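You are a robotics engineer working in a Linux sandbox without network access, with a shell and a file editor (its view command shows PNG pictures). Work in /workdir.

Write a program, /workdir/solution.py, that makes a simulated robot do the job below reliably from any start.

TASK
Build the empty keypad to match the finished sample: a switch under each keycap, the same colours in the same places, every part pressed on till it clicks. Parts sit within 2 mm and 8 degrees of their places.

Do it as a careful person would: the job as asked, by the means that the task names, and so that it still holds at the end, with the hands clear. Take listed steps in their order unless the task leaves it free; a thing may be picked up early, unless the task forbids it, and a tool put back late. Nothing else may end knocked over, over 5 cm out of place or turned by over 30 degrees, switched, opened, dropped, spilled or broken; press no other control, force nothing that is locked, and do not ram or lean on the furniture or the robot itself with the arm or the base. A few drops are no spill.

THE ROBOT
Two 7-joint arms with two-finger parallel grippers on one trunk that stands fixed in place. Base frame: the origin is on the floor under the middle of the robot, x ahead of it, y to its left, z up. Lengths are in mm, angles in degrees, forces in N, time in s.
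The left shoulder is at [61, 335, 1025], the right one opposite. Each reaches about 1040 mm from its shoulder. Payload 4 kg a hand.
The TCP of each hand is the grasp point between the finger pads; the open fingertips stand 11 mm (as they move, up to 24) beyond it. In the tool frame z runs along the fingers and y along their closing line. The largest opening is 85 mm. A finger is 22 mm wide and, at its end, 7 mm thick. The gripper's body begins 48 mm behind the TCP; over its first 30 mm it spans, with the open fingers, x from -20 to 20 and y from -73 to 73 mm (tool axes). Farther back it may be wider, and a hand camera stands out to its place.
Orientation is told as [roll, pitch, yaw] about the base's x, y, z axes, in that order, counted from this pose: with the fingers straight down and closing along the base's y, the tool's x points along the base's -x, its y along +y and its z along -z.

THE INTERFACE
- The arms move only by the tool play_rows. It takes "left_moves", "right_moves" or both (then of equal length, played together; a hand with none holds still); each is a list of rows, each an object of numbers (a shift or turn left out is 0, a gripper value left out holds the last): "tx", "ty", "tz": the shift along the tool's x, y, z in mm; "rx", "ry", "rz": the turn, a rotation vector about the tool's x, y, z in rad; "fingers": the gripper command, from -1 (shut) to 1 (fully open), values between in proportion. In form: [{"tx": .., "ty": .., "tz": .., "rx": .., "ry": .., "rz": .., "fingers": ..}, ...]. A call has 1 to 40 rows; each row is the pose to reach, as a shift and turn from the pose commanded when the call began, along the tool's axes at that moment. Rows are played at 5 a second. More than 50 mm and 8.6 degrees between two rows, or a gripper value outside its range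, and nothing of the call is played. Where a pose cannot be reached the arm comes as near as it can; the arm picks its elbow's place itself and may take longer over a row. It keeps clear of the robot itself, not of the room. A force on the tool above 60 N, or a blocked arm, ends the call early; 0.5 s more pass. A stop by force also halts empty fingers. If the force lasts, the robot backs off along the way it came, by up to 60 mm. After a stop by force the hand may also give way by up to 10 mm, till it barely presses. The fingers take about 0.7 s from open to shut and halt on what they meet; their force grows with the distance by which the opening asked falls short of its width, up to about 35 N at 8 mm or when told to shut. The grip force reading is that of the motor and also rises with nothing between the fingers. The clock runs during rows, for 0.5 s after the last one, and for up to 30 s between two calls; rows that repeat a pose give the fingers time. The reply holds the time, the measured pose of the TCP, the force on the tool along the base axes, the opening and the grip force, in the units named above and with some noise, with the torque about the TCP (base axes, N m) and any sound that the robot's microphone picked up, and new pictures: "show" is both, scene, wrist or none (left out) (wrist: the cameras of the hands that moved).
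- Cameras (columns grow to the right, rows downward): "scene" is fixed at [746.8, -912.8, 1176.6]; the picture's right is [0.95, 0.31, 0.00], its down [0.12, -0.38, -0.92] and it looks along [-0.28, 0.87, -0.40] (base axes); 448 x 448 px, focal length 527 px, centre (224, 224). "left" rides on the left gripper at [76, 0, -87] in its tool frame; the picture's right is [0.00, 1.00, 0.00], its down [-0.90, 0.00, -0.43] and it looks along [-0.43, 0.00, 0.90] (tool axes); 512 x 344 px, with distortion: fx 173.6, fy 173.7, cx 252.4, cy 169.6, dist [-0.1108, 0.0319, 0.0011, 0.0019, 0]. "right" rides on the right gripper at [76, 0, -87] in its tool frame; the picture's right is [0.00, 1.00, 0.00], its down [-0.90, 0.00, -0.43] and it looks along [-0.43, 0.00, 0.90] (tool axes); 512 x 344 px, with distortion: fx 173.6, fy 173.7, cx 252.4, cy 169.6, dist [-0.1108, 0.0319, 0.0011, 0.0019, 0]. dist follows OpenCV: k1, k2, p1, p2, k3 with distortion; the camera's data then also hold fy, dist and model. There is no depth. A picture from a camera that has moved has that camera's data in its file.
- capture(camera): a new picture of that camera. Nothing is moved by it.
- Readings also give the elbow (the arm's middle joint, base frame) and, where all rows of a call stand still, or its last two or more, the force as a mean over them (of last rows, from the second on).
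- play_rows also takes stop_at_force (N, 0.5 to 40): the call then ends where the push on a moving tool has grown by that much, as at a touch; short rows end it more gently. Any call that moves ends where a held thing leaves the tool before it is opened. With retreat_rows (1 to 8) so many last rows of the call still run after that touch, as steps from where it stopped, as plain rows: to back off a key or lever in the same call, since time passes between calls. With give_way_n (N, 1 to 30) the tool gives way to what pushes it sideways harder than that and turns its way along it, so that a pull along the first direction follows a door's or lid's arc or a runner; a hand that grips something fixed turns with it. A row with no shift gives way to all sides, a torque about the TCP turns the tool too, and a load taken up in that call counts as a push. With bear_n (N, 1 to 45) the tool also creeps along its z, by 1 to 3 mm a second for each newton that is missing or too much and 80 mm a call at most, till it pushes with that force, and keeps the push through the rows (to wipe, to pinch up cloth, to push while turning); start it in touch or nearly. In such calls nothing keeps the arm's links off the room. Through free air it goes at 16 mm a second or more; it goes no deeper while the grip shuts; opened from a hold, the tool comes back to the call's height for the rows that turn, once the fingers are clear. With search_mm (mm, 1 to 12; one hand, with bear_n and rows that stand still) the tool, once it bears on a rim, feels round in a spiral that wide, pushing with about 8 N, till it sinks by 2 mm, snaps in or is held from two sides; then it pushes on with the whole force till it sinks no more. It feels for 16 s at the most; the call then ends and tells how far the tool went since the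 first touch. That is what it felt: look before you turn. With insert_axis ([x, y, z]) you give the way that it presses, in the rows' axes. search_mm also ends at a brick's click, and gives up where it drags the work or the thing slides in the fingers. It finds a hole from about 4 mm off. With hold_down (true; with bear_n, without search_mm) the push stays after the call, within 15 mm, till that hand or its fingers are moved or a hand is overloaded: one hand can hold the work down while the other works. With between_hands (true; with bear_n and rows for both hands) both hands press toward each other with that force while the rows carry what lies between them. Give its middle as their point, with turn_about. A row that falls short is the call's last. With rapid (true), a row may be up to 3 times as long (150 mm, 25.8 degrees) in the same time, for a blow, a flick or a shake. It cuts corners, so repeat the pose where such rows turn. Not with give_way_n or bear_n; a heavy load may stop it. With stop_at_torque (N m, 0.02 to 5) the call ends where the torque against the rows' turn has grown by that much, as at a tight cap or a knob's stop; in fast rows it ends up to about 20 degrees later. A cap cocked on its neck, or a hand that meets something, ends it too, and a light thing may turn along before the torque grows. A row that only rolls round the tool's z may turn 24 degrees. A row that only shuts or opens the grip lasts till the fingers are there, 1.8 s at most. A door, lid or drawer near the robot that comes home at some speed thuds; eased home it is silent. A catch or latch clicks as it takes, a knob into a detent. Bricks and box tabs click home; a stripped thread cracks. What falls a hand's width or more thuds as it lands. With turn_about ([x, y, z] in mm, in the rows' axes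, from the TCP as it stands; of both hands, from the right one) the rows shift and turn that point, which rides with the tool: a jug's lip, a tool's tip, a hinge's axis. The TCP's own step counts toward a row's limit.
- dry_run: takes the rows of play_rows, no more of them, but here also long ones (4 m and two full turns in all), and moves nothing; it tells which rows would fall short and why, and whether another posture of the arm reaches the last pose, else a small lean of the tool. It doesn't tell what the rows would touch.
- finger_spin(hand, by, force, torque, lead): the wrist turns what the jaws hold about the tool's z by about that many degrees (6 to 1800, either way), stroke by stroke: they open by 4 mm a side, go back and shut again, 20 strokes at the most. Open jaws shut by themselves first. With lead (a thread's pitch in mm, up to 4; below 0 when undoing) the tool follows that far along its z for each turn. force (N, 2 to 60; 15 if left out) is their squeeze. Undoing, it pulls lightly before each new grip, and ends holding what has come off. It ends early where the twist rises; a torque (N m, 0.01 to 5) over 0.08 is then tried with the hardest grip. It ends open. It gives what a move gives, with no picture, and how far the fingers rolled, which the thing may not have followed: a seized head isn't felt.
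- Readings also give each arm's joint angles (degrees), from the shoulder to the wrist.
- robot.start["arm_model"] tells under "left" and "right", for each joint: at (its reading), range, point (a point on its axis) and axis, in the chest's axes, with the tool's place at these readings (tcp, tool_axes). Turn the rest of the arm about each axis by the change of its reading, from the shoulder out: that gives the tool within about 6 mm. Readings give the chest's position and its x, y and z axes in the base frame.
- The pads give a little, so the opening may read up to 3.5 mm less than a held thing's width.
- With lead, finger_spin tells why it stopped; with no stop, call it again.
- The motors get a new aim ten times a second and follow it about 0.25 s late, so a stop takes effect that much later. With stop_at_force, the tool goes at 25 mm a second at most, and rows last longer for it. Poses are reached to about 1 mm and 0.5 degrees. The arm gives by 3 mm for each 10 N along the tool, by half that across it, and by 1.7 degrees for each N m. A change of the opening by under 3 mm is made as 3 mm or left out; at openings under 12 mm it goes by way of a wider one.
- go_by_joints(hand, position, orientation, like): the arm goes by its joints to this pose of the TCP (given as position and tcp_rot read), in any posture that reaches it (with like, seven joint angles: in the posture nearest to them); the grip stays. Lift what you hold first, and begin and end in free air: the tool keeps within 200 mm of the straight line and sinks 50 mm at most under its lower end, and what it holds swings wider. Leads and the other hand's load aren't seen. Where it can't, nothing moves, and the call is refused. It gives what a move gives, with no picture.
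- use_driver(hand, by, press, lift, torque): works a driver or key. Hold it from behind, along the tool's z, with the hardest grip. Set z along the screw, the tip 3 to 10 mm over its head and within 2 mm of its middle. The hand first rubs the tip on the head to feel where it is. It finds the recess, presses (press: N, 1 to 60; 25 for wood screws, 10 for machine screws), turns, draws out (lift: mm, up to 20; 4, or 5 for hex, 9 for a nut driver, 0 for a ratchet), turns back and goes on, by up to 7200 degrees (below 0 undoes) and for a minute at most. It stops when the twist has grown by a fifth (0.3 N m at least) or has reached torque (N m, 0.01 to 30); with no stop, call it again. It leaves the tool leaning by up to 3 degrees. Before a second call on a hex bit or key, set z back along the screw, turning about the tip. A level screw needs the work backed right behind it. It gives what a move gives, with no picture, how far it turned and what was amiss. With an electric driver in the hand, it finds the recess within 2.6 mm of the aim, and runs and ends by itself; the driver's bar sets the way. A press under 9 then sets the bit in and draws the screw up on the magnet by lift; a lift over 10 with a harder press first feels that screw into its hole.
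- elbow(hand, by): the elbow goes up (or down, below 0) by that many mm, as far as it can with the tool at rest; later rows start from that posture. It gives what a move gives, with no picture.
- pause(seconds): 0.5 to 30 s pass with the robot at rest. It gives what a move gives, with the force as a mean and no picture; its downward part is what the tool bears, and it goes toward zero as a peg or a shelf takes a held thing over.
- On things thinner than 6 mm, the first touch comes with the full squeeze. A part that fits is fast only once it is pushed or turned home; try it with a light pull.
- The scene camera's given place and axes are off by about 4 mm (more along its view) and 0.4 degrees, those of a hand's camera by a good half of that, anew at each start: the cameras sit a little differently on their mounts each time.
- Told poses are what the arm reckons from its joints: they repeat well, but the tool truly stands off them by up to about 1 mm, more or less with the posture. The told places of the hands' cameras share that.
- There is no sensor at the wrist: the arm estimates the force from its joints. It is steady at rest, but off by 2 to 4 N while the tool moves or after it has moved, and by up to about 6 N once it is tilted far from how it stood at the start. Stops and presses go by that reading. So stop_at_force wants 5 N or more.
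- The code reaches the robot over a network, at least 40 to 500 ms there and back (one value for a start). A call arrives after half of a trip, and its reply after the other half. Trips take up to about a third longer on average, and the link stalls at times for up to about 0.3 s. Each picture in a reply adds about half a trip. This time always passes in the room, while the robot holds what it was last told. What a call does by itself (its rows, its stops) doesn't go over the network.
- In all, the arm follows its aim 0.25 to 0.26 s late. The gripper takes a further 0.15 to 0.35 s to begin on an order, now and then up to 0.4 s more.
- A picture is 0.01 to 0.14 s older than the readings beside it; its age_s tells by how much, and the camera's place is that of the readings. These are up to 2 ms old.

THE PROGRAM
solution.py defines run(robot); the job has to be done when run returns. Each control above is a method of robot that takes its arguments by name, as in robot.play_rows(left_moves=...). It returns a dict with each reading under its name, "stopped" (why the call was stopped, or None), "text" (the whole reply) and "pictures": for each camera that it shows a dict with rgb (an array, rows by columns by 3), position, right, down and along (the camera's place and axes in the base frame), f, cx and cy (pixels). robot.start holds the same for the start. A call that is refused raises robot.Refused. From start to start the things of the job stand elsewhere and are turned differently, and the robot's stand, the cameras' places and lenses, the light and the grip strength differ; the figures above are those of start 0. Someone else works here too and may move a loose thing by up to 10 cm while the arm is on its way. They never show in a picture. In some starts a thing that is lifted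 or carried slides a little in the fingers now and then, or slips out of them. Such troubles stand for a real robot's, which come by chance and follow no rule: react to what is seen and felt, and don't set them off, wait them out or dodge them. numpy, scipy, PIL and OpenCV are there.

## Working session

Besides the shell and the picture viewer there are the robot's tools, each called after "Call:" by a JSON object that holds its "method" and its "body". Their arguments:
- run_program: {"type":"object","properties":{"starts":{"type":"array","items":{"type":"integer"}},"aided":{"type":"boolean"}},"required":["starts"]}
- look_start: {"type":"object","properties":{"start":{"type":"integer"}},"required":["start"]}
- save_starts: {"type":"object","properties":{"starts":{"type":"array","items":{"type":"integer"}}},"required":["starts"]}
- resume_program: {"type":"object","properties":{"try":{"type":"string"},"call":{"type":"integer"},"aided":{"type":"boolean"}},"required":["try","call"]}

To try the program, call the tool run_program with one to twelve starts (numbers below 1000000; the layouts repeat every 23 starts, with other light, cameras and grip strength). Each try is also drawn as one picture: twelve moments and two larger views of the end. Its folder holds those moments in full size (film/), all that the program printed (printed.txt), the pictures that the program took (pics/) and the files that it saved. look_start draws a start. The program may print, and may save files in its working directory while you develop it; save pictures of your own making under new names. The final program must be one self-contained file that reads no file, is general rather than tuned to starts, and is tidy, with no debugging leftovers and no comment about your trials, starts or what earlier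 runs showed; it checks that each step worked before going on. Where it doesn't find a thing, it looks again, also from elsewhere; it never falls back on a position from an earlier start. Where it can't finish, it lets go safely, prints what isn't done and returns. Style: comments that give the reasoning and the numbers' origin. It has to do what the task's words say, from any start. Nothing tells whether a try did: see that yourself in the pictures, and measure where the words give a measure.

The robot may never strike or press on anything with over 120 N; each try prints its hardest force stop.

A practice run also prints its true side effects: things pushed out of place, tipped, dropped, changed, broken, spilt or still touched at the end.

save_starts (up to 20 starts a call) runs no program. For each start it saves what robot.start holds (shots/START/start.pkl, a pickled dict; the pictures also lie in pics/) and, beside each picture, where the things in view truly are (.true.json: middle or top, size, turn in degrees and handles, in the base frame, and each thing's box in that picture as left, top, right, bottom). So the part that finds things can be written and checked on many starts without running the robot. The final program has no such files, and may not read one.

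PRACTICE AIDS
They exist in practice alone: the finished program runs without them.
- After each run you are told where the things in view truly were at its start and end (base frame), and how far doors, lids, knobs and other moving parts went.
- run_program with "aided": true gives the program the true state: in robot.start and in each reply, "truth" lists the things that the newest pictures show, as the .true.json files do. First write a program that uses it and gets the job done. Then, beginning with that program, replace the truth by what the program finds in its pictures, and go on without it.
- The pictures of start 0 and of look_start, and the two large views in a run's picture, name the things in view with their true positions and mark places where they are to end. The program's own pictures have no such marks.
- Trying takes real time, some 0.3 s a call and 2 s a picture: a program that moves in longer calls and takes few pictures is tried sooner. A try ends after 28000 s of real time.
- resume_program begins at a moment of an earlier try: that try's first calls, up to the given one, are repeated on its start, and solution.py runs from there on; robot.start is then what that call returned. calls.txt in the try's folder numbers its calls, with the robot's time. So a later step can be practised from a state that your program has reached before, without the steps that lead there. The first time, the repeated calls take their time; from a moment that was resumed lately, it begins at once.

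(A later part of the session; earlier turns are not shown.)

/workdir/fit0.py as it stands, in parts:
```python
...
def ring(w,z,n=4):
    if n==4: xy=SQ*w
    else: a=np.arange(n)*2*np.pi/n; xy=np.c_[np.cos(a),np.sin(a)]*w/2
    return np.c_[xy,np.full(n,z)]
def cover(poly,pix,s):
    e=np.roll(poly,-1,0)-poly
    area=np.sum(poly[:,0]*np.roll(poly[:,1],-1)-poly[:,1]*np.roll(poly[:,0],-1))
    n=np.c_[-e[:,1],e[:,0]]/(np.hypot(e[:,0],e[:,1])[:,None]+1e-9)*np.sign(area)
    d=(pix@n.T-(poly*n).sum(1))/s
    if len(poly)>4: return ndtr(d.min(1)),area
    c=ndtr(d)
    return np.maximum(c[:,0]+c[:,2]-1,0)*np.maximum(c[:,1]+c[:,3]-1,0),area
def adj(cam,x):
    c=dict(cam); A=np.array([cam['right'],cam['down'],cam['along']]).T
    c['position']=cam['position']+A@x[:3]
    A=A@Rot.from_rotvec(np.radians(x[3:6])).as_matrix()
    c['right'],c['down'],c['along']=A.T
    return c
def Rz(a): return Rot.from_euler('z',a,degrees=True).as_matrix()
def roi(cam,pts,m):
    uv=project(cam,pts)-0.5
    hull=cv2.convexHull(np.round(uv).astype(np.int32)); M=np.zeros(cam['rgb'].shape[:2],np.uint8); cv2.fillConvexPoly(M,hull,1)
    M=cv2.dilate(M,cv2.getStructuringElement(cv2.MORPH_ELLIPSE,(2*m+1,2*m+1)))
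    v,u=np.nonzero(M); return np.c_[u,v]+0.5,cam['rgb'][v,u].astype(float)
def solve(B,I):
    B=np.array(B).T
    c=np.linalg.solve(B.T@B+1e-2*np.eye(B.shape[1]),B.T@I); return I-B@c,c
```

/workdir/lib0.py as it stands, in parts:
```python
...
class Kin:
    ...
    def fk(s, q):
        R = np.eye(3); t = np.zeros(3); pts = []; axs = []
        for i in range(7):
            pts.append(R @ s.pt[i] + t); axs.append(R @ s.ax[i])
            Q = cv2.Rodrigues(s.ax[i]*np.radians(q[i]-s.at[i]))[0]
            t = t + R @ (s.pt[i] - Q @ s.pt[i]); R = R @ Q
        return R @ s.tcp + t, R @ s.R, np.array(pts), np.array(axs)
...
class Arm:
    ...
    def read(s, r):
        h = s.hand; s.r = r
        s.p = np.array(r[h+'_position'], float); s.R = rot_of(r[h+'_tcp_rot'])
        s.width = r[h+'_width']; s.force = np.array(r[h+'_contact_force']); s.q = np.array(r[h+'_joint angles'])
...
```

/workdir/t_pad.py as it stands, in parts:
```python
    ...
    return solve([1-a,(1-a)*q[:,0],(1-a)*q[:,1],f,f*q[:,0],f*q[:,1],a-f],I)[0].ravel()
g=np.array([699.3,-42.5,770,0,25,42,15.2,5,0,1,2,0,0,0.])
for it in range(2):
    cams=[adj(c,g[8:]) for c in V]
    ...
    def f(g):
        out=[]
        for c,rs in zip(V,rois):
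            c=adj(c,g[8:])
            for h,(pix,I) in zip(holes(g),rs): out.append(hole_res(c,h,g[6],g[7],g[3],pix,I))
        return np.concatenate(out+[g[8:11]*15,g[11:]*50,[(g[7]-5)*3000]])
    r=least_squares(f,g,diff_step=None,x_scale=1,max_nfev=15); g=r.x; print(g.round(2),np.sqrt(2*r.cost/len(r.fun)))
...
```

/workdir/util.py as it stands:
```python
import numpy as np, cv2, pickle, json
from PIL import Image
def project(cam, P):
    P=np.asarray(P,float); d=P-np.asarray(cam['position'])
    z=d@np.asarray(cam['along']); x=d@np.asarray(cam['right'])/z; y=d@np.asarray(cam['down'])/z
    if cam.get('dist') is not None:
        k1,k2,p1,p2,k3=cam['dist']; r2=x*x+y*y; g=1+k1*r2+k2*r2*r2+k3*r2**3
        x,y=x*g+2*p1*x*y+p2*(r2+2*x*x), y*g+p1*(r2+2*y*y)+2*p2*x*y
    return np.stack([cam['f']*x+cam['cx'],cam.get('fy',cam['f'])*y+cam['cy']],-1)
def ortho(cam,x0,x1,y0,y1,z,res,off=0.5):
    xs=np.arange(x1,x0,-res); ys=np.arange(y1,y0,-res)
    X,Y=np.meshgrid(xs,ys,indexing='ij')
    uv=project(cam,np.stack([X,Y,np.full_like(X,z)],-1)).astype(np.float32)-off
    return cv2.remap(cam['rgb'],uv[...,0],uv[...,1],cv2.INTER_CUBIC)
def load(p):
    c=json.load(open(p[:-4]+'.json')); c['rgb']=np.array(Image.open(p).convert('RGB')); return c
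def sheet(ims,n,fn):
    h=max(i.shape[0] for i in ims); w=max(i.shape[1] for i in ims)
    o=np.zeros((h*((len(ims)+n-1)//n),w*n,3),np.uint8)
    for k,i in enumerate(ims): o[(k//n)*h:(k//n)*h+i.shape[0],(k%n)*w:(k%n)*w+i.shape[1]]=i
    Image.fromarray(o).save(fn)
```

View /workdir/v/a.png

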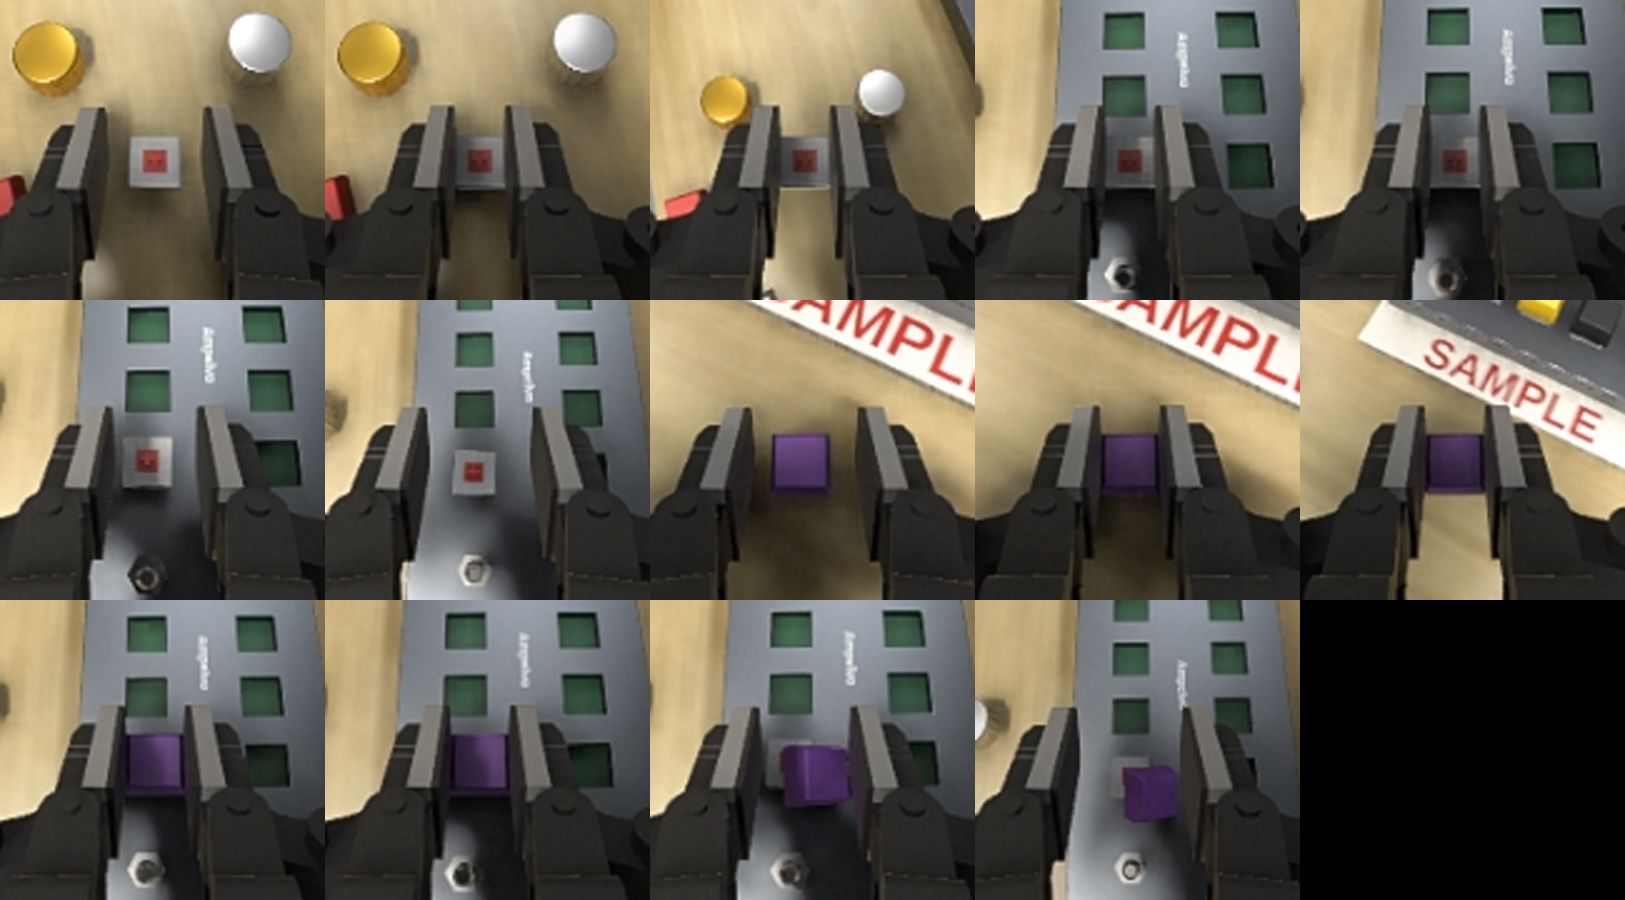

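```bash
cd /workdir; export OMP_NUM_THREADS=1; sed -i 's/\[(g\[7\]-5)\*3000\]/[(g[7]-5)*3000,(g[2]-768)*3000]/; s/range(2):$/range(3):/; s/g=np.array(\[699.3,-42.5,770,0,25,42,15.2,5,0,1,2,0,0,0.\])/g=np.array([700,-43.5,768,0,25,42,15.2,5,1,1,3.5,-.4,-.2,.3])/' t_pad.py; python3 t_pad.py; python3 - <<'EOF'
from fit0 import *
np.set_printoptions(suppress=True,linewidth=150)
L=pickle.load(open('runs/004_start0/log.pkl','rb'))
for c in L:
    A=np.array([c['right'],c['down'],c['along']]).T
    print((c['R'].T@A).round(4).ravel(), (c['R'].T@(c['position']-c['p'])).round(2))
EOF
```

```text
[700.47 -43.92 768.01  -0.22  24.99  41.89  14.73   4.96   1.14   1.88   4.04  -0.49  -0.23   0.5 ] 9.98298272096077
[700.47 -43.97 768.01  -0.22  24.99  41.88  14.67   4.96   1.13   1.87   4.06  -0.49  -0.22   0.5 ] 10.283374125422108
[700.47 -43.97 768.01  -0.22  24.99  41.88  14.67   4.96   1.13   1.87   4.05  -0.49  -0.22   0.5 ] 10.304257021336904
[-0.49 -0.4 ] [0.04 0.03]
[-0.04 -0.19] [0.08 0.1 ]
[ 0.43 -0.9 ] [0.1 0.3]
[-0.18  0.34] [0.09 0.16]
[0.28 0.38] [0.14 0.19]
[-1.2   0.34] [0.19 0.08]
[0.2  0.72] [0.09 0.13]
[0.33 0.89] [0.1  0.14]
[ 0.0003 -0.903  -0.4296  1.      0.0004  0.0001  0.0001 -0.4295  0.9029] [ 76.24   0.28 -87.2 ]
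[ 0.     -0.9028 -0.43    1.     -0.0004  0.0009 -0.001  -0.43    0.9028] [ 76.     0.14 -87.18]
[ 0.0005 -0.9029 -0.4298  1.      0.      0.001  -0.0009 -0.4298  0.9029] [ 75.79   0.04 -87.11]
[ 0.0002 -0.903  -0.4296  1.      0.0001  0.0002 -0.0002 -0.4296  0.903 ] [ 75.83   0.4  -87.28]
[ 0.001  -0.9033 -0.429   1.      0.0009  0.0004  0.0001 -0.429   0.9033] [ 76.15   0.29 -87.09]
[ 0.0007 -0.9032 -0.4293  1.      0.0005  0.0007 -0.0005 -0.4293  0.9032] [ 76.3    0.14 -86.96]
[ 0.001  -0.9025 -0.4308  1.      0.0013 -0.0004  0.0008 -0.4308  0.9025] [ 75.93   0.16 -86.82]
[ 0.0004 -0.9027 -0.4303  1.     -0.      0.0008 -0.0007 -0.4303  0.9026] [ 75.97   0.01 -87.15]
[-0.0002 -0.9025 -0.4308  1.     -0.0004  0.0006 -0.0008 -0.4308  0.9025] [ 75.94   0.4  -87.15]
[-0.0002 -0.9026 -0.4304  1.     -0.0007  0.0009 -0.0011 -0.4304  0.9026] [ 76.06  -0.08 -86.85]
[ 0.0004 -0.9028 -0.43    1.     -0.      0.0009 -0.0008 -0.43    0.9028] [ 76.37   0.28 -87.26]
[ 0.0001 -0.9029 -0.43    1.     -0.0002  0.0008 -0.0007 -0.43    0.9028] [ 76.1    0.01 -87.1 ]
```

View /workdir/v/a.png

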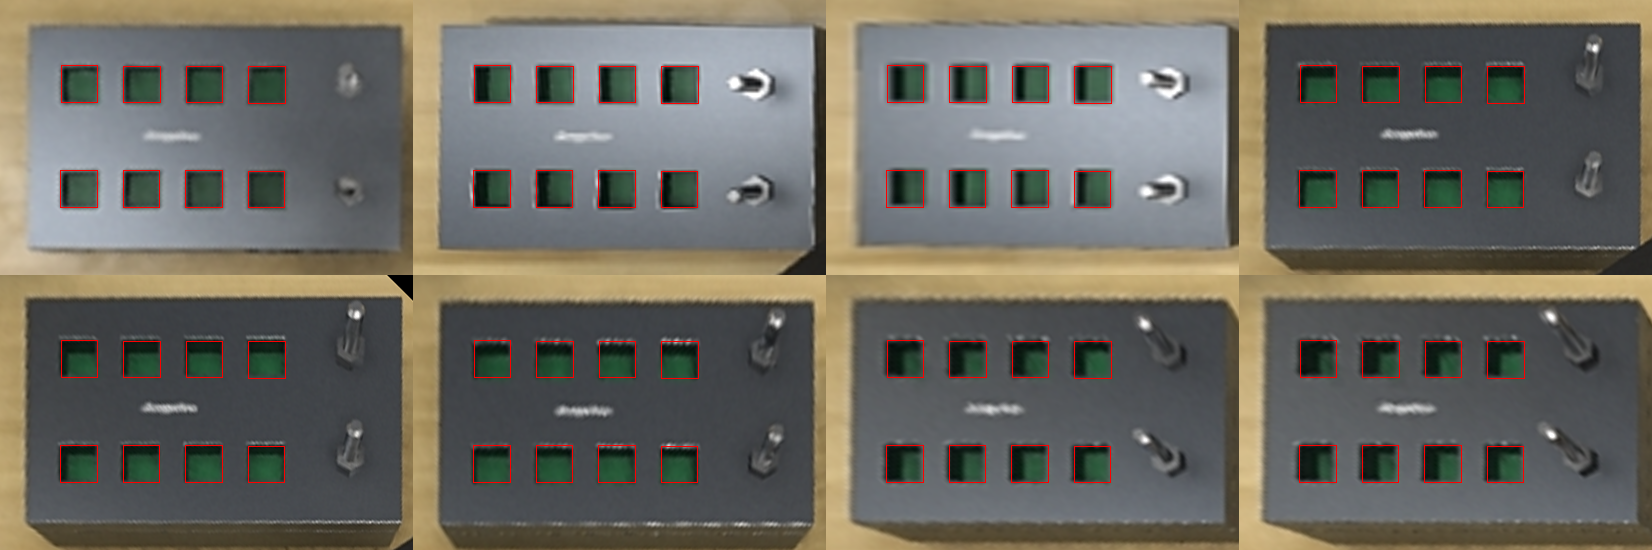

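```bash
cd /workdir; export OMP_NUM_THREADS=1; cat > t_dim.py <<'EOF'
from fit0 import *
from lib0 import Kin
np.set_printoptions(suppress=True,linewidth=150)
g=np.load('g.npy')
A=pickle.load(open('runs/004_start0/log.pkl','rb')); B=pickle.load(open('runs/005_start0/log.pkl','rb')); C=pickle.load(open('runs/006_start0/log.pkl','rb'))
k=Kin(pickle.load(open('shots/0/start.pkl','rb')),'right')
print('fk err',[np.linalg.norm(k.fk(c['q'])[0]-c['p']).round(1) for c in A+B])
def paints(cam,segs,n,R,t,pix,s):
    left=np.ones(len(pix)); out=[]
    for seg in segs[::-1]:
        uv=[project(cam,ring(w,z,n)@R.T+t) for w,z in seg]
        top,_=cover(uv[-1],pix,s); fs=[top]
        if n==4:
            for lo,hi in zip(uv,uv[1:]):
                for i in range(4):
                    c,a=cover(np.array([lo[i],lo[(i+1)%4],hi[(i+1)%4],hi[i]]),pix,s); fs.append(c*(a<0))
        else:
            h=cv2.convexHull(np.vstack(uv).astype(np.float32))[:,0].astype(float); fs.append(np.maximum(cover(h,pix,s)[0]-top,0))
        tot=np.maximum(sum(fs),1); out+=[f/tot*left for f in fs]; left=left*(1-sum(fs)/tot)
    return out,left
def res(cam,segs,n,x,pix,I,z0=750,s=0.7):
    o,l=paints(cam,segs,n,Rz(x[2]),np.array([x[0],x[1],z0]),pix,s); q=(pix-pix.mean(0))/10
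    B=np.array(o+[l,l*q[:,0],l*q[:,1]]).T
    c=np.linalg.solve(B.T@B+0.3*np.eye(B.shape[1]),B.T@(I-I.mean(0)))
    return (I-I.mean(0)-B@c).ravel()
def fitdims(obs,mk,d0,n,hull):
    V=[(adj(c,g[8:]),np.array(x,float)) for c,x in obs]; d=np.array(d0,float)
    R=[roi(c,np.vstack([ring(hull[0],0,n),ring(hull[0],hull[1],n)])@Rz(x[2]).T+[x[0],x[1],750],3) for c,x in V]
    def f(p):
        return np.concatenate([res(c,mk(p[:len(d)]),n,x+p[len(d)+3*i:len(d)+3*i+3],*r) for i,((c,x),r) in enumerate(zip(V,R))]+[p[len(d):]*5])
    r=least_squares(f,np.r_[d,np.zeros(3*len(V))],max_nfev=25)
    print(r.x[:len(d)].round(2),np.sqrt(2*r.cost/len(r.fun)).round(1)); print((r.x[len(d):].reshape(-1,3)+[x for c,x in V]).round(1).tolist())
sw=(567,-84,75)
fitdims([(A[11],sw),(A[10],sw),(B[2],sw),(B[5],sw),(B[6],sw),(B[7],sw),(A[8],(625,62,-24)),(B[6],(625,62,-24)),(C[0],sw)],
  lambda d:[[(d[0],0),(d[0],d[1])],[(d[2],d[1]),(d[3],d[4])],[(d[5],d[4]),(d[5],d[4]+0.3)],[(d[6],d[4]),(d[6],15.5)]],[14,5,15.4,14.5,11,6.5,3],4,(16,15))
bl=(592,-124,0); rd=(516,-86,-87)
fitdims([(A[11],bl),(A[10],bl),(B[2],bl),(B[5],bl),(A[11],rd),(B[2],rd),(B[5],rd),(B[6],rd),(C[7],(581,-234,27))],
  lambda d:[[(d[0],0),(d[1],d[2]),(d[3],d[4])]],[18,17.5,4,15,11.5],4,(18,12))
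gk=(548,-30,0); sk=(606,-47,0)
for nm,k0 in (('gold',gk),('silver',sk)):
  ims=[ortho(adj(c,g[8:]),k0[0]-25,k0[0]+25,k0[1]-25,k0[1]+25,767,0.2) for c in (A[8],A[7],B[2],B[5],B[6],B[7],A[11],C[0])]
  sheet(ims,8,f'v/{nm}.png')
sheet([np.array(Image.open(f'v/{n}.png')) for n in ('gold','silver')],1,'v/a.png')
EOF
python3 t_dim.py
```

```text
fk err [np.float64(1.1), np.float64(0.6), np.float64(0.4), np.float64(0.5), np.float64(0.4), np.float64(1.0), np.float64(0.7), np.float64(0.2), np.float64(1.2), np.float64(1.4), np.float64(0.2), np.float64(0.5), np.float64(0.4), np.float64(1.4), np.float64(0.6), np.float64(0.6), np.float64(1.0), np.float64(0.8), np.float64(1.1), np.float64(0.8)]
[13.63  5.1  14.35 15.07 11.15  6.76  2.46] 13.9
[[567.3, -82.4, 73.2], [567.2, -82.7, 73.8], [567.1, -83.6, 73.4], [567.0, -83.7, 74.5], [566.4, -83.9, 74.1], [565.8, -84.2, 74.7], [626.5, 63.0, -23.9], [626.2, 62.7, -24.1], [566.8, -84.1, 73.3]]
[19.25 17.96  1.12 15.05 10.36] 12.1
[[592.4, -122.4, 0.4], [592.3, -122.7, 0.5], [591.8, -123.6, 0.0], [591.7, -123.6, -0.2], [515.9, -82.7, -88.3], [515.9, -84.4, -88.1], [515.5, -84.4, -87.5], [515.0, -85.7, -88.8], [581.5, -233.2, 26.7]]
```

View /workdir/v/a.png

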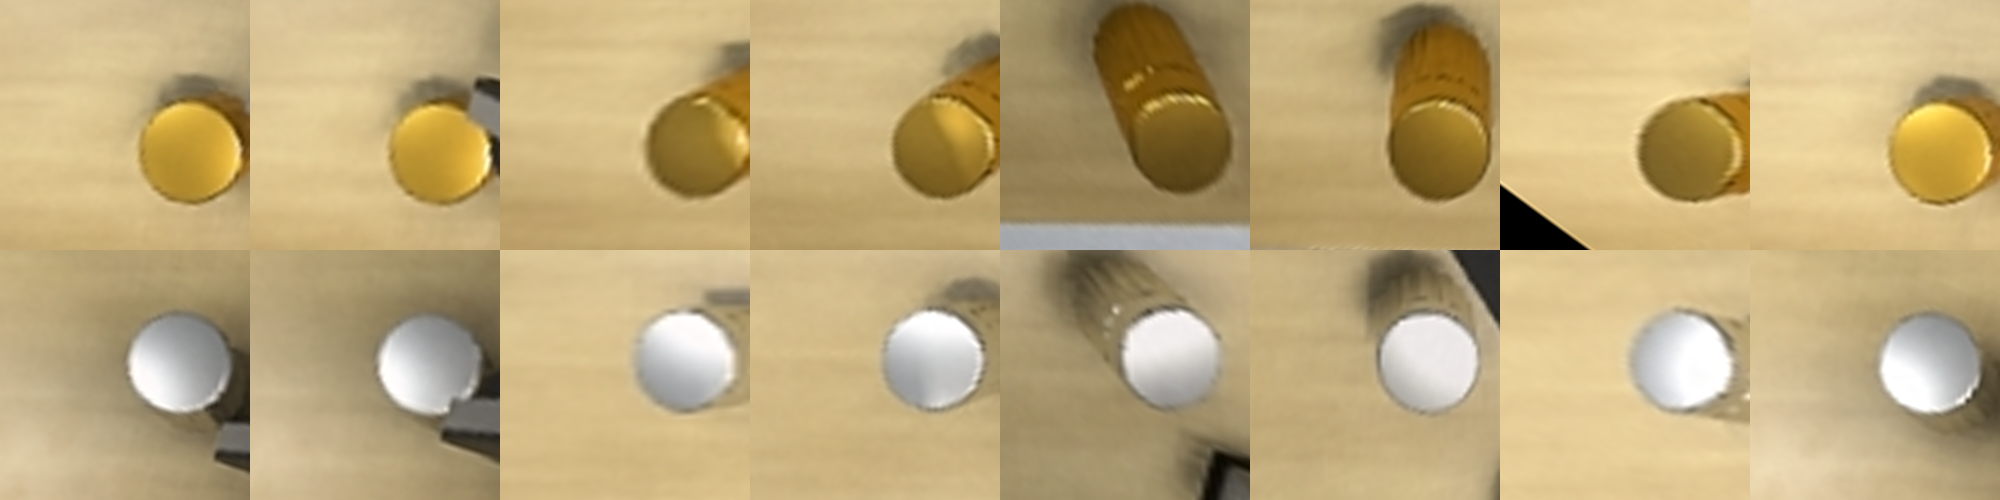

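```bash
cd /workdir; mkdir -p src; cat > src/a_geom.py <<'EOF'
import cv2
import numpy as np
from scipy.optimize import least_squares, linear_sum_assignment
from scipy.spatial.transform import Rotation
from scipy.special import ndtr

UP = np.array([0.0, 0.0, 1.0])
FINGERS_DOWN = np.diag([-1.0, 1.0, -1.0])       # tool axes at roll = pitch = yaw = 0
CAMERA_AT = np.array([76.05, 0.1, -87.1])       # nominal mount of a hand camera, tool frame
CAMERA_AXES = np.array([[0, 1, 0], [-0.9028, 0, -0.43], [-0.43, 0, 0.9028]]).T


def turn(yaw):
    """Rotation about the vertical."""
    c, s = np.cos(np.radians(yaw)), np.sin(np.radians(yaw))
    return np.array([[c, -s, 0], [s, c, 0], [0, 0, 1.0]])


def spin(vector):
    """Rotation by a rotation vector given in degrees."""
    return cv2.Rodrigues(np.radians(np.asarray(vector, float)))[0]


def spin_of(rotation):
    return np.degrees(Rotation.from_matrix(rotation).as_rotvec())


def wrap(angle, period=360):
    return (angle + period / 2) % period - period / 2


def leaning(azimuth, lean):
    """Tool axes with the fingers leaning out along the azimuth and the camera on top."""
    c, s = np.cos(np.radians(lean)), np.sin(np.radians(lean))
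    return turn(azimuth) @ np.array([[c, 0, s], [0, -1, 0], [s, 0, -c]])


def fingertip(width):
    """How far the tips stand beyond the TCP: 11 mm when open, 23.5 mm when shut (57 mm links)."""
    return 23.5 - 57 + np.sqrt(57 ** 2 - (width / 2 - 6) ** 2)


# The lowest corner of the leaning pads (22 mm wide), midway between them. Parts are gripped
# there, so all targets of the hand are given for this point.
NIB = np.array([-11.0, 0.0, 23.5])


def gripper_blocks(width):
    """The gripper as convex blocks of 8 corners each, in the tool frame."""
    h, tip = width / 2, fingertip(width)

    def block(near, far):
        # near, far: (z, half size in x, inner y, outer y) of the block's two end faces
        return [[sx * x, y, z] for z, x, y0, y1 in (near, far) for sx in (-1, 1) for y in (y0, y1)]

    side = np.array([
        block((tip, 11, h, h + 7), (tip - 38, 11, h, h + 7)),                       # pad
        block((tip - 18, 9, h + 6, h + 15), (tip - 40, 14, h + 6, h + 26)),         # its carrier
        block((tip - 38, 19.5, h + 6, h + 26), (-82, 19.5, 5, 24)),                 # inner link
        block((tip - 44, 14, h + 20, h + 43), (-78, 20, 45, 73))], float)           # outer link
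    body = np.array([block((-56, 20, -22, 22), (-78, 38, -40, 40)),
                     block((-78, 38, -40, 40), (-200, 46, -46, 46))], float)
    return np.concatenate([side, side * [1, -1, 1], body])


class View:
    """A hand camera's picture, with the pose of the tool that took it."""

    def __init__(self, picture, width, mount_error):
        self.rgb = np.asarray(picture["rgb"], np.float32)
        self.width = width
        self.focal = np.array([picture["f"], picture.get("fy", picture["f"])])
        self.centre = np.array([picture["cx"], picture["cy"]]) - 0.5   # pixel i spans i to i + 1
        self.dist = np.array(picture.get("dist", np.zeros(5)), float)
        self.told_at = np.array(picture["position"], float)
        self.told_axes = Rotation.from_matrix(np.column_stack(
            [picture["right"], picture["down"], picture["along"]])).as_matrix()
        self.tool_axes = self.told_axes @ CAMERA_AXES.T
        self.tool_at = self.told_at - self.tool_axes @ CAMERA_AT
        self.correct(mount_error)

    def correct(self, mount_error):
        """Apply the mount's error: shift (mm) and turn (degrees) in the camera's own axes."""
        self.at = self.told_at + self.told_axes @ mount_error[:3]
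        self.axes = self.told_axes @ spin(mount_error[3:])
        self._clear = None

    def project(self, points):
        q = (np.asarray(points, float) - self.at) @ self.axes
        depth = np.maximum(q[..., 2], 1e-3)
        x, y = q[..., 0] / depth, q[..., 1] / depth
        k1, k2, p1, p2, k3 = self.dist
        r2 = np.minimum(x * x + y * y, 9)       # the lens model holds only inside the picture
        g = 1 + r2 * (k1 + r2 * (k2 + r2 * k3))
        return np.stack([x * g + 2 * p1 * x * y + p2 * (r2 + 2 * x * x),
                         y * g + p1 * (r2 + 2 * y * y) + 2 * p2 * x * y], -1) * self.focal + self.centre

    def from_tool(self, points):
        return self.tool_at + np.asarray(points) @ self.tool_axes.T

    def clear(self):
        """Mask of the pixels that the gripper doesn't cover."""
        if self._clear is None:
            covered = np.zeros(self.rgb.shape[:2], np.uint8)
            share = np.linspace(0, 1, 5)[:, None, None]
            for block in gripper_blocks(self.width)[:-1]:
                # In short slices, as the lens bends long edges.
                rings = self.project(self.from_tool(block[:4] + share * (block[4:] - block[:4])))
                for a, b in zip(rings, rings[1:]):
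                    hull = cv2.convexHull(np.round(np.vstack([a, b]).clip(-2000, 2000)).astype(np.int32))
                    cv2.fillConvexPoly(covered, hull, 1)
            covered[275:] = 1                   # the palm fills the picture's lower edge
            self._clear = cv2.dilate(covered, np.ones((3, 3), np.uint8)) == 0
        return self._clear
EOF
cat > t_mask.py <<'EOF'
exec(open('src/a_geom.py').read())
from util import sheet,pickle
g=np.load('g.npy')
A=pickle.load(open('runs/004_start0/log.pkl','rb')); B=pickle.load(open('runs/005_start0/log.pkl','rb')); C=pickle.load(open('runs/006_start0/log.pkl','rb'))
d=pickle.load(open('shots/0/start.pkl','rb'))['pictures']['right']; d['width']=85
ims=[]
for c in (d,A[0],B[2],C[2]):
    v=View(c,c['width'],g[8:]); m=v.clear()
    im=cv2.resize((255*(v.rgb/255)**0.6).astype(np.uint8),None,fx=2,fy=2,interpolation=cv2.INTER_CUBIC)
    cs,_=cv2.findContours(cv2.resize(m.astype(np.uint8),None,fx=2,fy=2,interpolation=cv2.INTER_NEAREST),cv2.RETR_LIST,cv2.CHAIN_APPROX_NONE)
    cv2.drawContours(im,cs,-1,(255,0,0),1); ims.append(im[300:,100:924])
sheet(ims,2,'v/a.png')
EOF
python3 t_mask.py
```

```text
(no output)
```

View /workdir/v/a.png

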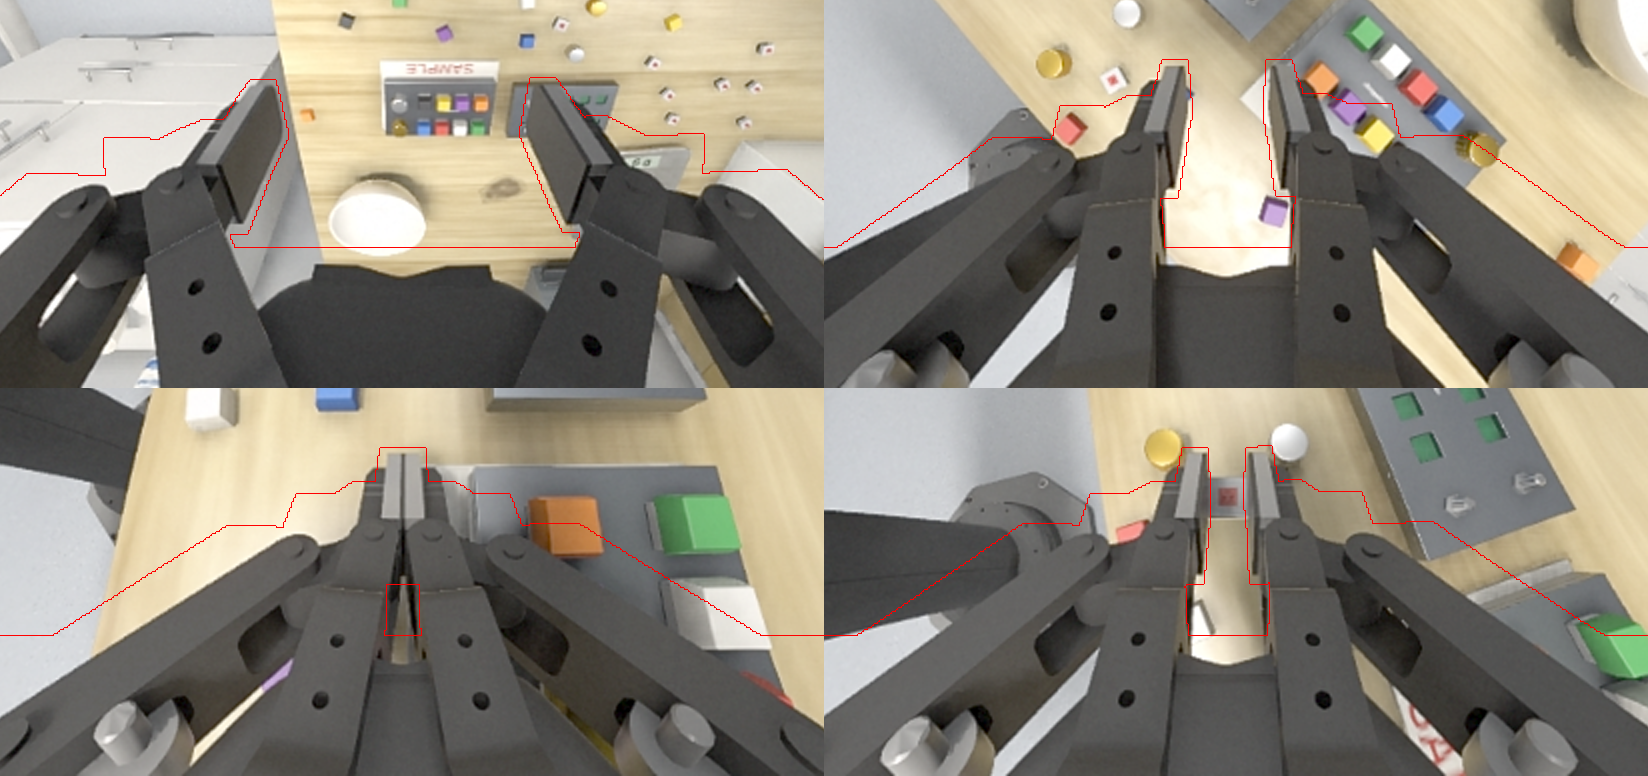

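```bash
cd /workdir; python3 - <<'EOF'
s=open('src/a_geom.py').read()
s=s.replace("block((tip - 18, 9, h + 6, h + 15), (tip - 40, 14, h + 6, h + 26)),  ","block((tip - 15, 9, h + 6, h + 15), (tip - 46, 14, h + 3, h + 23)),  ")
s=s.replace("block((tip - 38, 19.5, h + 6, h + 26), (-82, 19.5, 5, 24)),","block((tip - 41, 19.5, h + 3, h + 21), (-82, 19.5, 5, 24)),")
s=s.replace("block((tip - 44, 14, h + 20, h + 43), (-78, 20, 45, 73))]","block((tip - 49, 11, h + 20, h + 42), (-78, 20, 45, 73))]")
open('src/a_geom.py','w').write(s)
EOF
cat > src/c_arm.py <<'EOF'


class Arm:
    """One arm: moves given for the nib of its fingers, its readings and its camera."""

    def __init__(self, robot, hand):
        self.robot, self.hand = robot, hand
        self.side = 1 if hand == "left" else -1
        self.mount_error = np.zeros(6)
        model = robot.start["arm_model"][hand]
        joints = np.array(model["point"])
        self.shoulder = np.array(robot.start["chest position"]) + [*joints[0, :2], joints[1, 2]]
        self.hand_length = np.linalg.norm(joints[5] - model["tcp"])
        self.note(robot.start)

    def note(self, reply):
        self.at = np.array(reply[self.hand + "_position"], float)
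        self.axes = Rotation.from_euler("xyz", reply[self.hand + "_tcp_rot"], degrees=True).as_matrix() @ FINGERS_DOWN
        self.nib = self.at + self.axes @ NIB
        self.width = reply[self.hand + "_width"]
        self.force = np.array(reply[self.hand + "_contact_force"], float)
        self.stopped = reply["stopped"]
        self.heard = " ".join(line for line in reply["text"].splitlines() if line.startswith("heard"))
        self.reply = reply
        return reply

    def stretch(self, nib, axes):
        """Distance from shoulder to wrist in this pose."""
        return np.linalg.norm(nib - axes @ (NIB + [0, 0, self.hand_length]) - self.shoulder)

    def rows_to(self, nib, axes, step):
        """Rows that take the nib along a straight line while the tool turns evenly."""
        swing = spin_of(self.axes.T @ axes)
        count = int(max(1, np.linalg.norm(nib - self.nib) / step + 0.99, np.linalg.norm(swing) / 6 + 0.99))
        shares = np.arange(1, count + 1) / count
        if count > 2:                           # half steps at both ends start and stop it softly
            shares = np.r_[(np.arange(count) + 0.5) / count, 1]
        rows = []
        for share in shares:
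            at = self.nib + share * (nib - self.nib) - self.axes @ spin(share * swing) @ NIB
            values = np.r_[self.axes.T @ (at - self.at), np.radians(share * swing)]
            rows.append(dict(zip(("tx", "ty", "tz", "rx", "ry", "rz"), values.tolist())))
        return rows

    def play(self, rows, **options):
        return self.note(self.robot.play_rows(**{self.hand + "_moves": rows}, **options))

    def move(self, nib, axes=None, width=None, step=30, hold=0, **options):
        nib, axes = np.asarray(nib, float), self.axes if axes is None else axes
        rows = self.rows_to(nib, axes, step)
        while len(rows) + hold > 40:            # a call takes 40 rows at most
            self.play(rows[:20])
            rows = self.rows_to(nib, axes, step)
        rows += rows[-1:] * hold
        if width is not None:
            rows = [dict(row, fingers=width / 42.5 - 1) for row in rows]
        return self.play(rows, **options)

    def settle(self, nib, axes, within=0.3):
        """Move, then take out the arm's error of up to 1 mm by what it reads."""
        for _ in range(5):
            self.move(nib, axes, hold=1)
            if np.linalg.norm(self.nib - nib) < within and np.linalg.norm(spin_of(self.axes.T @ axes)) < 0.6:
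                break
        return np.linalg.norm(self.nib - nib)

    def fingers(self, width):
        return self.play([{"fingers": width / 42.5 - 1}])

    def look(self):
        """A picture at rest: it is up to 0.14 s older than the pose that comes with it."""
        reply = self.play([{}, {}], show="wrist")
        return View(reply["pictures"][self.hand], self.width, self.mount_error)

    def go_by_joints(self, nib, axes):
        """Swing into the working posture: elbow up, wrist roll in the middle of its range."""
        angles = Rotation.from_matrix(axes @ FINGERS_DOWN).as_euler("xyz", degrees=True)
        self.note(self.robot.go_by_joints(hand=self.hand, position=(nib - axes @ NIB).tolist(),
                                          orientation=angles.tolist(), like=[0, 25, 0, 100, 0, 45, 0]))
EOF
cat > src/z_dev.py <<'EOF'

import pickle
LOG = []
_look = Arm.look
def look_logged(self, tag=''):
    v = _look(self); r = self.reply
    LOG.append(dict(pic=r['pictures'][self.hand], width=self.width, hand=self.hand, tag=tag, truth=r.get('truth'), at=self.at, axes=self.axes))
    return v
Arm.look = look_logged
def dump(): pickle.dump(LOG, open('log.pkl', 'wb'))
np.set_printoptions(suppress=True, linewidth=200, precision=2)
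EOF
cat > main.py <<'EOF'
def run(robot):
    arms = [Arm(robot, 'right'), Arm(robot, 'left')]
    for a in arms:
        a.go_by_joints(np.array([480, 400.0*a.side, 950]), leaning(0, 15))
    for a in arms:
        a.note(robot.pause(seconds=0.5))
        for x, y in [(510, 400), (510, 230), (510, 60), (660, 60), (660, 230), (660, 400)]:
            a.move([x, y*a.side, 860], leaning(0, 15), width=85); a.look('survey')
        a.move([560, 100*a.side, 860], leaning(-a.side*45, 30), width=45); a.look('cal')
        a.move([700, 100*a.side, 840], leaning(-a.side*90, 45)); a.look('cal')
        a.move([730, 130*a.side, 820], leaning(-a.side*90, 45)); a.look('cal')
        if robot.start['left_position'][0] < 445:
            for x in (770, 780, 785, 790, 795):
                n = np.array([x, 0, 810.]); R = leaning(-a.side*90, 45)
                print(x, a.stretch(n, R), robot.dry_run(**{a.hand+'_moves': a.rows_to(n, R, 30)})['text'])
                e = a.settle(n, R); print('   ', e, a.nib, spin_of(a.axes.T@R), a.reply[a.hand+'_joint angles'], a.stopped, a.reply['time_s'])
                a.move([750, 50*a.side, 820], R)
        a.move([600, 200*a.side, 880], leaning(-a.side*45, 30))
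        a.move([480, 400.0*a.side, 950], leaning(0, 15))
    dump()
EOF
cat src/a_geom.py src/c_arm.py src/z_dev.py main.py > solution.py
```

```text
(no output)
```

Call:
{"method": "run_program", "body": {"starts": [0,2,3], "aided": true}}

```text
start 0: the program ran to its end; ended at 187 s after 114 calls; force stops 0; side effects: none; picture: runs/007_start0/film.png
truly, at the start (base frame, mm): key switch middle [663.0, 186.0, 758.0], turned 126.0 degrees; key switch middle [625.0, 62.0, 758.0], turned -24.0 degrees; key switch middle [604.0, 228.0, 758.0], turned -166.0 degrees; key switch middle [567.0, -84.0, 758.0], turned 75.0 degrees; key switch middle [738.0, 256.0, 758.0], turned 34.0 degrees; key switch middle [726.0, 128.0, 758.0], turned -101.0 degrees; key switch middle [679.0, 103.0, 758.0], turned 58.0 degrees; key switch middle [669.0, 241.0, 758.0], turned -128.0 degrees; green keycap middle [534.0, -291.0, 756.0], turned 92.0 degrees; white keycap middle [536.0, -133.0, 756.0], turned -171.0 degrees; red keycap middle [516.0, -86.0, 756.0], turned -87.0 degrees; blue keycap middle [592.0, -124.0, 756.0], turned -180.0 degrees; orange keycap middle [712.0, -430.0, 756.0], turned -83.0 degrees; purple keycap middle [581.0, -234.0, 756.0], turned 27.0 degrees; yellow keycap middle [565.0, 74.0, 756.0], turned -60.0 degrees; black keycap middle [562.0, -359.0, 756.0], turned -24.0 degrees
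truly, at the end (base frame, mm): key switch middle [663.0, 186.0, 758.0], turned 126.0 degrees; key switch middle [625.0, 62.0, 758.0], turned -24.0 degrees; key switch middle [604.0, 228.0, 758.0], turned -166.0 degrees; key switch middle [567.0, -84.0, 758.0], turned 75.0 degrees; key switch middle [738.0, 256.0, 758.0], turned 34.0 degrees; key switch middle [726.0, 128.0, 758.0], turned -101.0 degrees; key switch middle [679.0, 103.0, 758.0], turned 58.0 degrees; key switch middle [669.0, 241.0, 758.0], turned -128.0 degrees; green keycap middle [534.0, -291.0, 756.0], turned 92.0 degrees; white keycap middle [536.0, -133.0, 756.0], turned -171.0 degrees; red keycap middle [516.0, -86.0, 756.0], turned -87.0 degrees; blue keycap middle [592.0, -124.0, 756.0], turned -180.0 degrees; orange keycap middle [712.0, -430.0, 756.0], turned -83.0 degrees; purple keycap middle [581.0, -234.0, 756.0], turned 27.0 degrees; yellow keycap middle [565.0, 74.0, 756.0], turned -60.0 degrees; black keycap middle [562.0, -359.0, 756.0], turned -24.0 degrees
770 717.9014220458515 every row is in reach
    1.1882018411591184 [770.08  -0.58 811.04] [ 0.2 -0.2 -0. ] [-0.2, 82.3, -54.6, 24.9, 9.7, 70.8, 80.6] None 57.1
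780 727.792863234764 every row is in reach
    0.44258331608377205 [780.43  -0.   810.09] [0.26 0.1  0.14] [2.8, 84.4, -53.6, 16.3, 9.0, 75.6, 81.7] None 65.3
785 732.7396889588115 every row is in reach
    1.1701993880609476 [785.64   0.84 810.5 ] [ 0.1 -0.   0. ] [5.8, 86.7, -54.5, 7.5, 9.9, 80.8, 82.3] None 74.1
790 737.6872316744108 every row is in reach
    1.6011003320016008 [788.5   -0.46 810.3 ] [ 0.27  0.   -0.07] [7.7, 88.2, -53.7, 1.6, 9.1, 84.1, 83.0] None 83.1
795 742.6354770514642 right hand would fall short: row 4 (row 4: joint 4 at its end (1 is at the shoulder); short by 8.0 mm and 0.0 degrees; no clear posture reaches the last pose from here; it does with the tool turned by [11.0, -8.0, -8.0] degrees about the base axes)
    4.112323527124714 [790.95  -0.68 810.14] [ 0.6 -0.2 -0. ] [7.8, 88.4, -53.7, 1.1, 9.0, 83.9, 83.1] None 91.3
770 717.9013574881898 every row is in reach
    0.8134433680402193 [770.31   0.22 810.72] [ 0.16 -0.1   0.14] [0.5, 82.7, -54.2, 23.1, 9.3, 72.2, 80.7] None 141.0
780 727.7927995545062 every row is in reach
    1.5179419731656703 [780.14   0.38 808.54] [-0.37 -0.2   0.07] [2.3, 84.2, -53.4, 17.6, 8.5, 74.6, 81.6] None 149.7
785 732.739625708468 every row is in reach
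    0.825924617188473 [784.66  -0.64 809.6 ] [-0.17  0.    0.07] [4.9, 85.9, -52.4, 10.2, 7.7, 79.1, 82.2] None 160.0
790 737.6871688482767 every row is in reach
    1.1540687271893624 [788.91   0.08 809.64] [-0.23 -0.2  -0.07] [7.7, 88.4, -57.4, 1.7, 12.6, 83.8, 83.1] None 171.6
795 742.6354146439461 left hand would fall short: row 4 (row 4: joint 4 at its end (1 is at the shoulder); short by 11.0 mm and 0.0 degrees; no clear posture reaches the last pose from here; it does with the tool turned by [0.0, -11.0, 11.0] degrees about the base axes)
    5.21358253032791 [790.09   1.73 809.75] [-0.43 -0.3  -0.07] [7.5, 88.4, -56.6, 1.7, 11.6, 83.8, 83.2] None 179.9

start 2: the program ran to its end; ended at 98 s after 44 calls; force stops 0; side effects: none; picture: runs/007_start2/film.png
truly, at the start (base frame, mm): key switch middle [737.0, 200.0, 758.0], turned 113.0 degrees; key switch middle [588.0, -67.0, 758.0], turned 1.0 degrees; key switch middle [595.0, 178.0, 758.0], turned -152.0 degrees; key switch middle [630.0, -56.0, 758.0], turned -67.0 degrees; key switch middle [613.0, 47.0, 758.0], turned 90.0 degrees; key switch middle [784.0, 260.0, 758.0], turned -172.0 degrees; key switch middle [740.0, 150.0, 758.0], turned -61.0 degrees; key switch middle [780.0, 77.0, 758.0], turned 33.0 degrees; green keycap middle [592.0, -130.0, 756.0], turned -101.0 degrees; white keycap middle [567.0, -459.0, 756.0], turned 129.0 degrees; red keycap middle [590.0, -300.0, 756.0], turned -171.0 degrees; blue keycap middle [783.0, -270.0, 756.0], turned -34.0 degrees; orange keycap middle [596.0, -255.0, 756.0], turned -167.0 degrees; purple keycap middle [659.0, -117.0, 756.0], turned -38.0 degrees; yellow keycap middle [682.0, 2.0, 756.0], turned -15.0 degrees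; black keycap middle [779.0, 16.0, 756.0], turned 0.0 degrees
truly, at the end (base frame, mm): key switch middle [737.0, 200.0, 758.0], turned 113.0 degrees; key switch middle [588.0, -67.0, 758.0], turned 1.0 degrees; key switch middle [595.0, 178.0, 758.0], turned -152.0 degrees; key switch middle [630.0, -56.0, 758.0], turned -67.0 degrees; key switch middle [613.0, 47.0, 758.0], turned 90.0 degrees; key switch middle [784.0, 260.0, 758.0], turned -172.0 degrees; key switch middle [740.0, 150.0, 758.0], turned -61.0 degrees; key switch middle [780.0, 77.0, 758.0], turned 33.0 degrees; green keycap middle [592.0, -130.0, 756.0], turned -101.0 degrees; white keycap middle [567.0, -459.0, 756.0], turned 129.0 degrees; red keycap middle [590.0, -300.0, 756.0], turned -171.0 degrees; blue keycap middle [783.0, -270.0, 756.0], turned -34.0 degrees; orange keycap middle [596.0, -255.0, 756.0], turned -167.0 degrees; purple keycap middle [659.0, -117.0, 756.0], turned -38.0 degrees; yellow keycap middle [682.0, 2.0, 756.0], turned -15.0 degrees; black keycap middle [779.0, 16.0, 756.0], turned 0.0 degrees

start 3: the program ran to its end; ended at 79 s after 44 calls; force stops 0; side effects: none; picture: runs/007_start3/film.png
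truly, at the start (base frame, mm): key switch middle [691.0, 147.0, 758.0], turned 114.0 degrees; key switch middle [794.0, 146.0, 758.0], turned -43.0 degrees; key switch middle [625.0, 220.0, 758.0], turned -61.0 degrees; key switch middle [732.0, 394.0, 758.0], turned -75.0 degrees; key switch middle [639.0, 158.0, 758.0], turned -69.0 degrees; key switch middle [641.0, 289.0, 758.0], turned -147.0 degrees; key switch middle [724.0, 196.0, 758.0], turned -159.0 degrees; key switch middle [650.0, 324.0, 758.0], turned 80.0 degrees; green keycap middle [667.0, -9.0, 756.0], turned -120.0 degrees; white keycap middle [643.0, 58.0, 756.0], turned 30.0 degrees; red keycap middle [632.0, -267.0, 756.0], turned -136.0 degrees; blue keycap middle [664.0, -121.0, 756.0], turned -167.0 degrees; orange keycap middle [581.0, -259.0, 756.0], turned -108.0 degrees; purple keycap middle [738.0, -124.0, 756.0], turned 140.0 degrees; yellow keycap middle [581.0, -125.0, 756.0], turned -46.0 degrees; black keycap middle [610.0, -191.0, 756.0], turned -101.0 degrees
truly, at the end (base frame, mm): key switch middle [691.0, 147.0, 758.0], turned 114.0 degrees; key switch middle [794.0, 146.0, 758.0], turned -43.0 degrees; key switch middle [625.0, 220.0, 758.0], turned -61.0 degrees; key switch middle [732.0, 394.0, 758.0], turned -75.0 degrees; key switch middle [639.0, 158.0, 758.0], turned -69.0 degrees; key switch middle [641.0, 289.0, 758.0], turned -147.0 degrees; key switch middle [724.0, 196.0, 758.0], turned -159.0 degrees; key switch middle [650.0, 324.0, 758.0], turned 80.0 degrees; green keycap middle [667.0, -9.0, 756.0], turned -120.0 degrees; white keycap middle [643.0, 58.0, 756.0], turned 30.0 degrees; red keycap middle [632.0, -267.0, 756.0], turned -136.0 degrees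; blue keycap middle [664.0, -121.0, 756.0], turned -167.0 degrees; orange keycap middle [581.0, -259.0, 756.0], turned -108.0 degrees; purple keycap middle [738.0, -124.0, 756.0], turned 140.0 degrees; yellow keycap middle [581.0, -125.0, 756.0], turned -46.0 degrees; black keycap middle [610.0, -191.0, 756.0], turned -101.0 degrees
```

```bash
cd /workdir; cat > main.py <<'EOF'
def run(robot):
    a = Arm(robot, 'right'); b = Arm(robot, 'left')
    b.move([450, 380, 1000])
    a.go_by_joints(np.array([480, -400.0, 950]), leaning(0, 15))
    R = leaning(90, 45)
    out = open('pos.txt', 'w')
    def P(*x): print(*x, file=out)
    def shift(d, n=2):
        t = a.axes.T @ np.array(d, float); a.play([dict(tx=t[0], ty=t[1], tz=t[2])]*n)
    for T in (np.array([680, -60, 800.]), np.array([778, -30, 800.])):
        a.move([650, -100, 850], R); a.move(T, R); P('arrive', a.nib-T, spin_of(R.T@a.axes))
        for i in range(4): a.note(robot.pause(seconds=0.5)); P(' pause', a.nib-T, spin_of(R.T@a.axes))
        for i in range(3): a.play([{}]); P(' empty row', a.nib-T, spin_of(R.T@a.axes))
        for i in range(6): shift(T-a.nib); P(' shift', a.nib-T, spin_of(R.T@a.axes))
        for i in range(4): a.move(T, R, hold=1); P(' full', a.nib-T, spin_of(R.T@a.axes))
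        for ax in range(3):
            for s in (1, 1, 1, 1, -1, -1, -1, -1):
                d = np.zeros(3); d[ax] = 0.4*s; shift(d); P(' step', ax, s, a.nib-T)
        for i in range(4):
            shift([0,0,10]); P(' up', a.nib-T); shift([0,0,-10]); P(' down', a.nib-T)
    out.close()
EOF
cat src/a_geom.py src/c_arm.py src/z_dev.py main.py > solution.py
```

```text
(no output)
```

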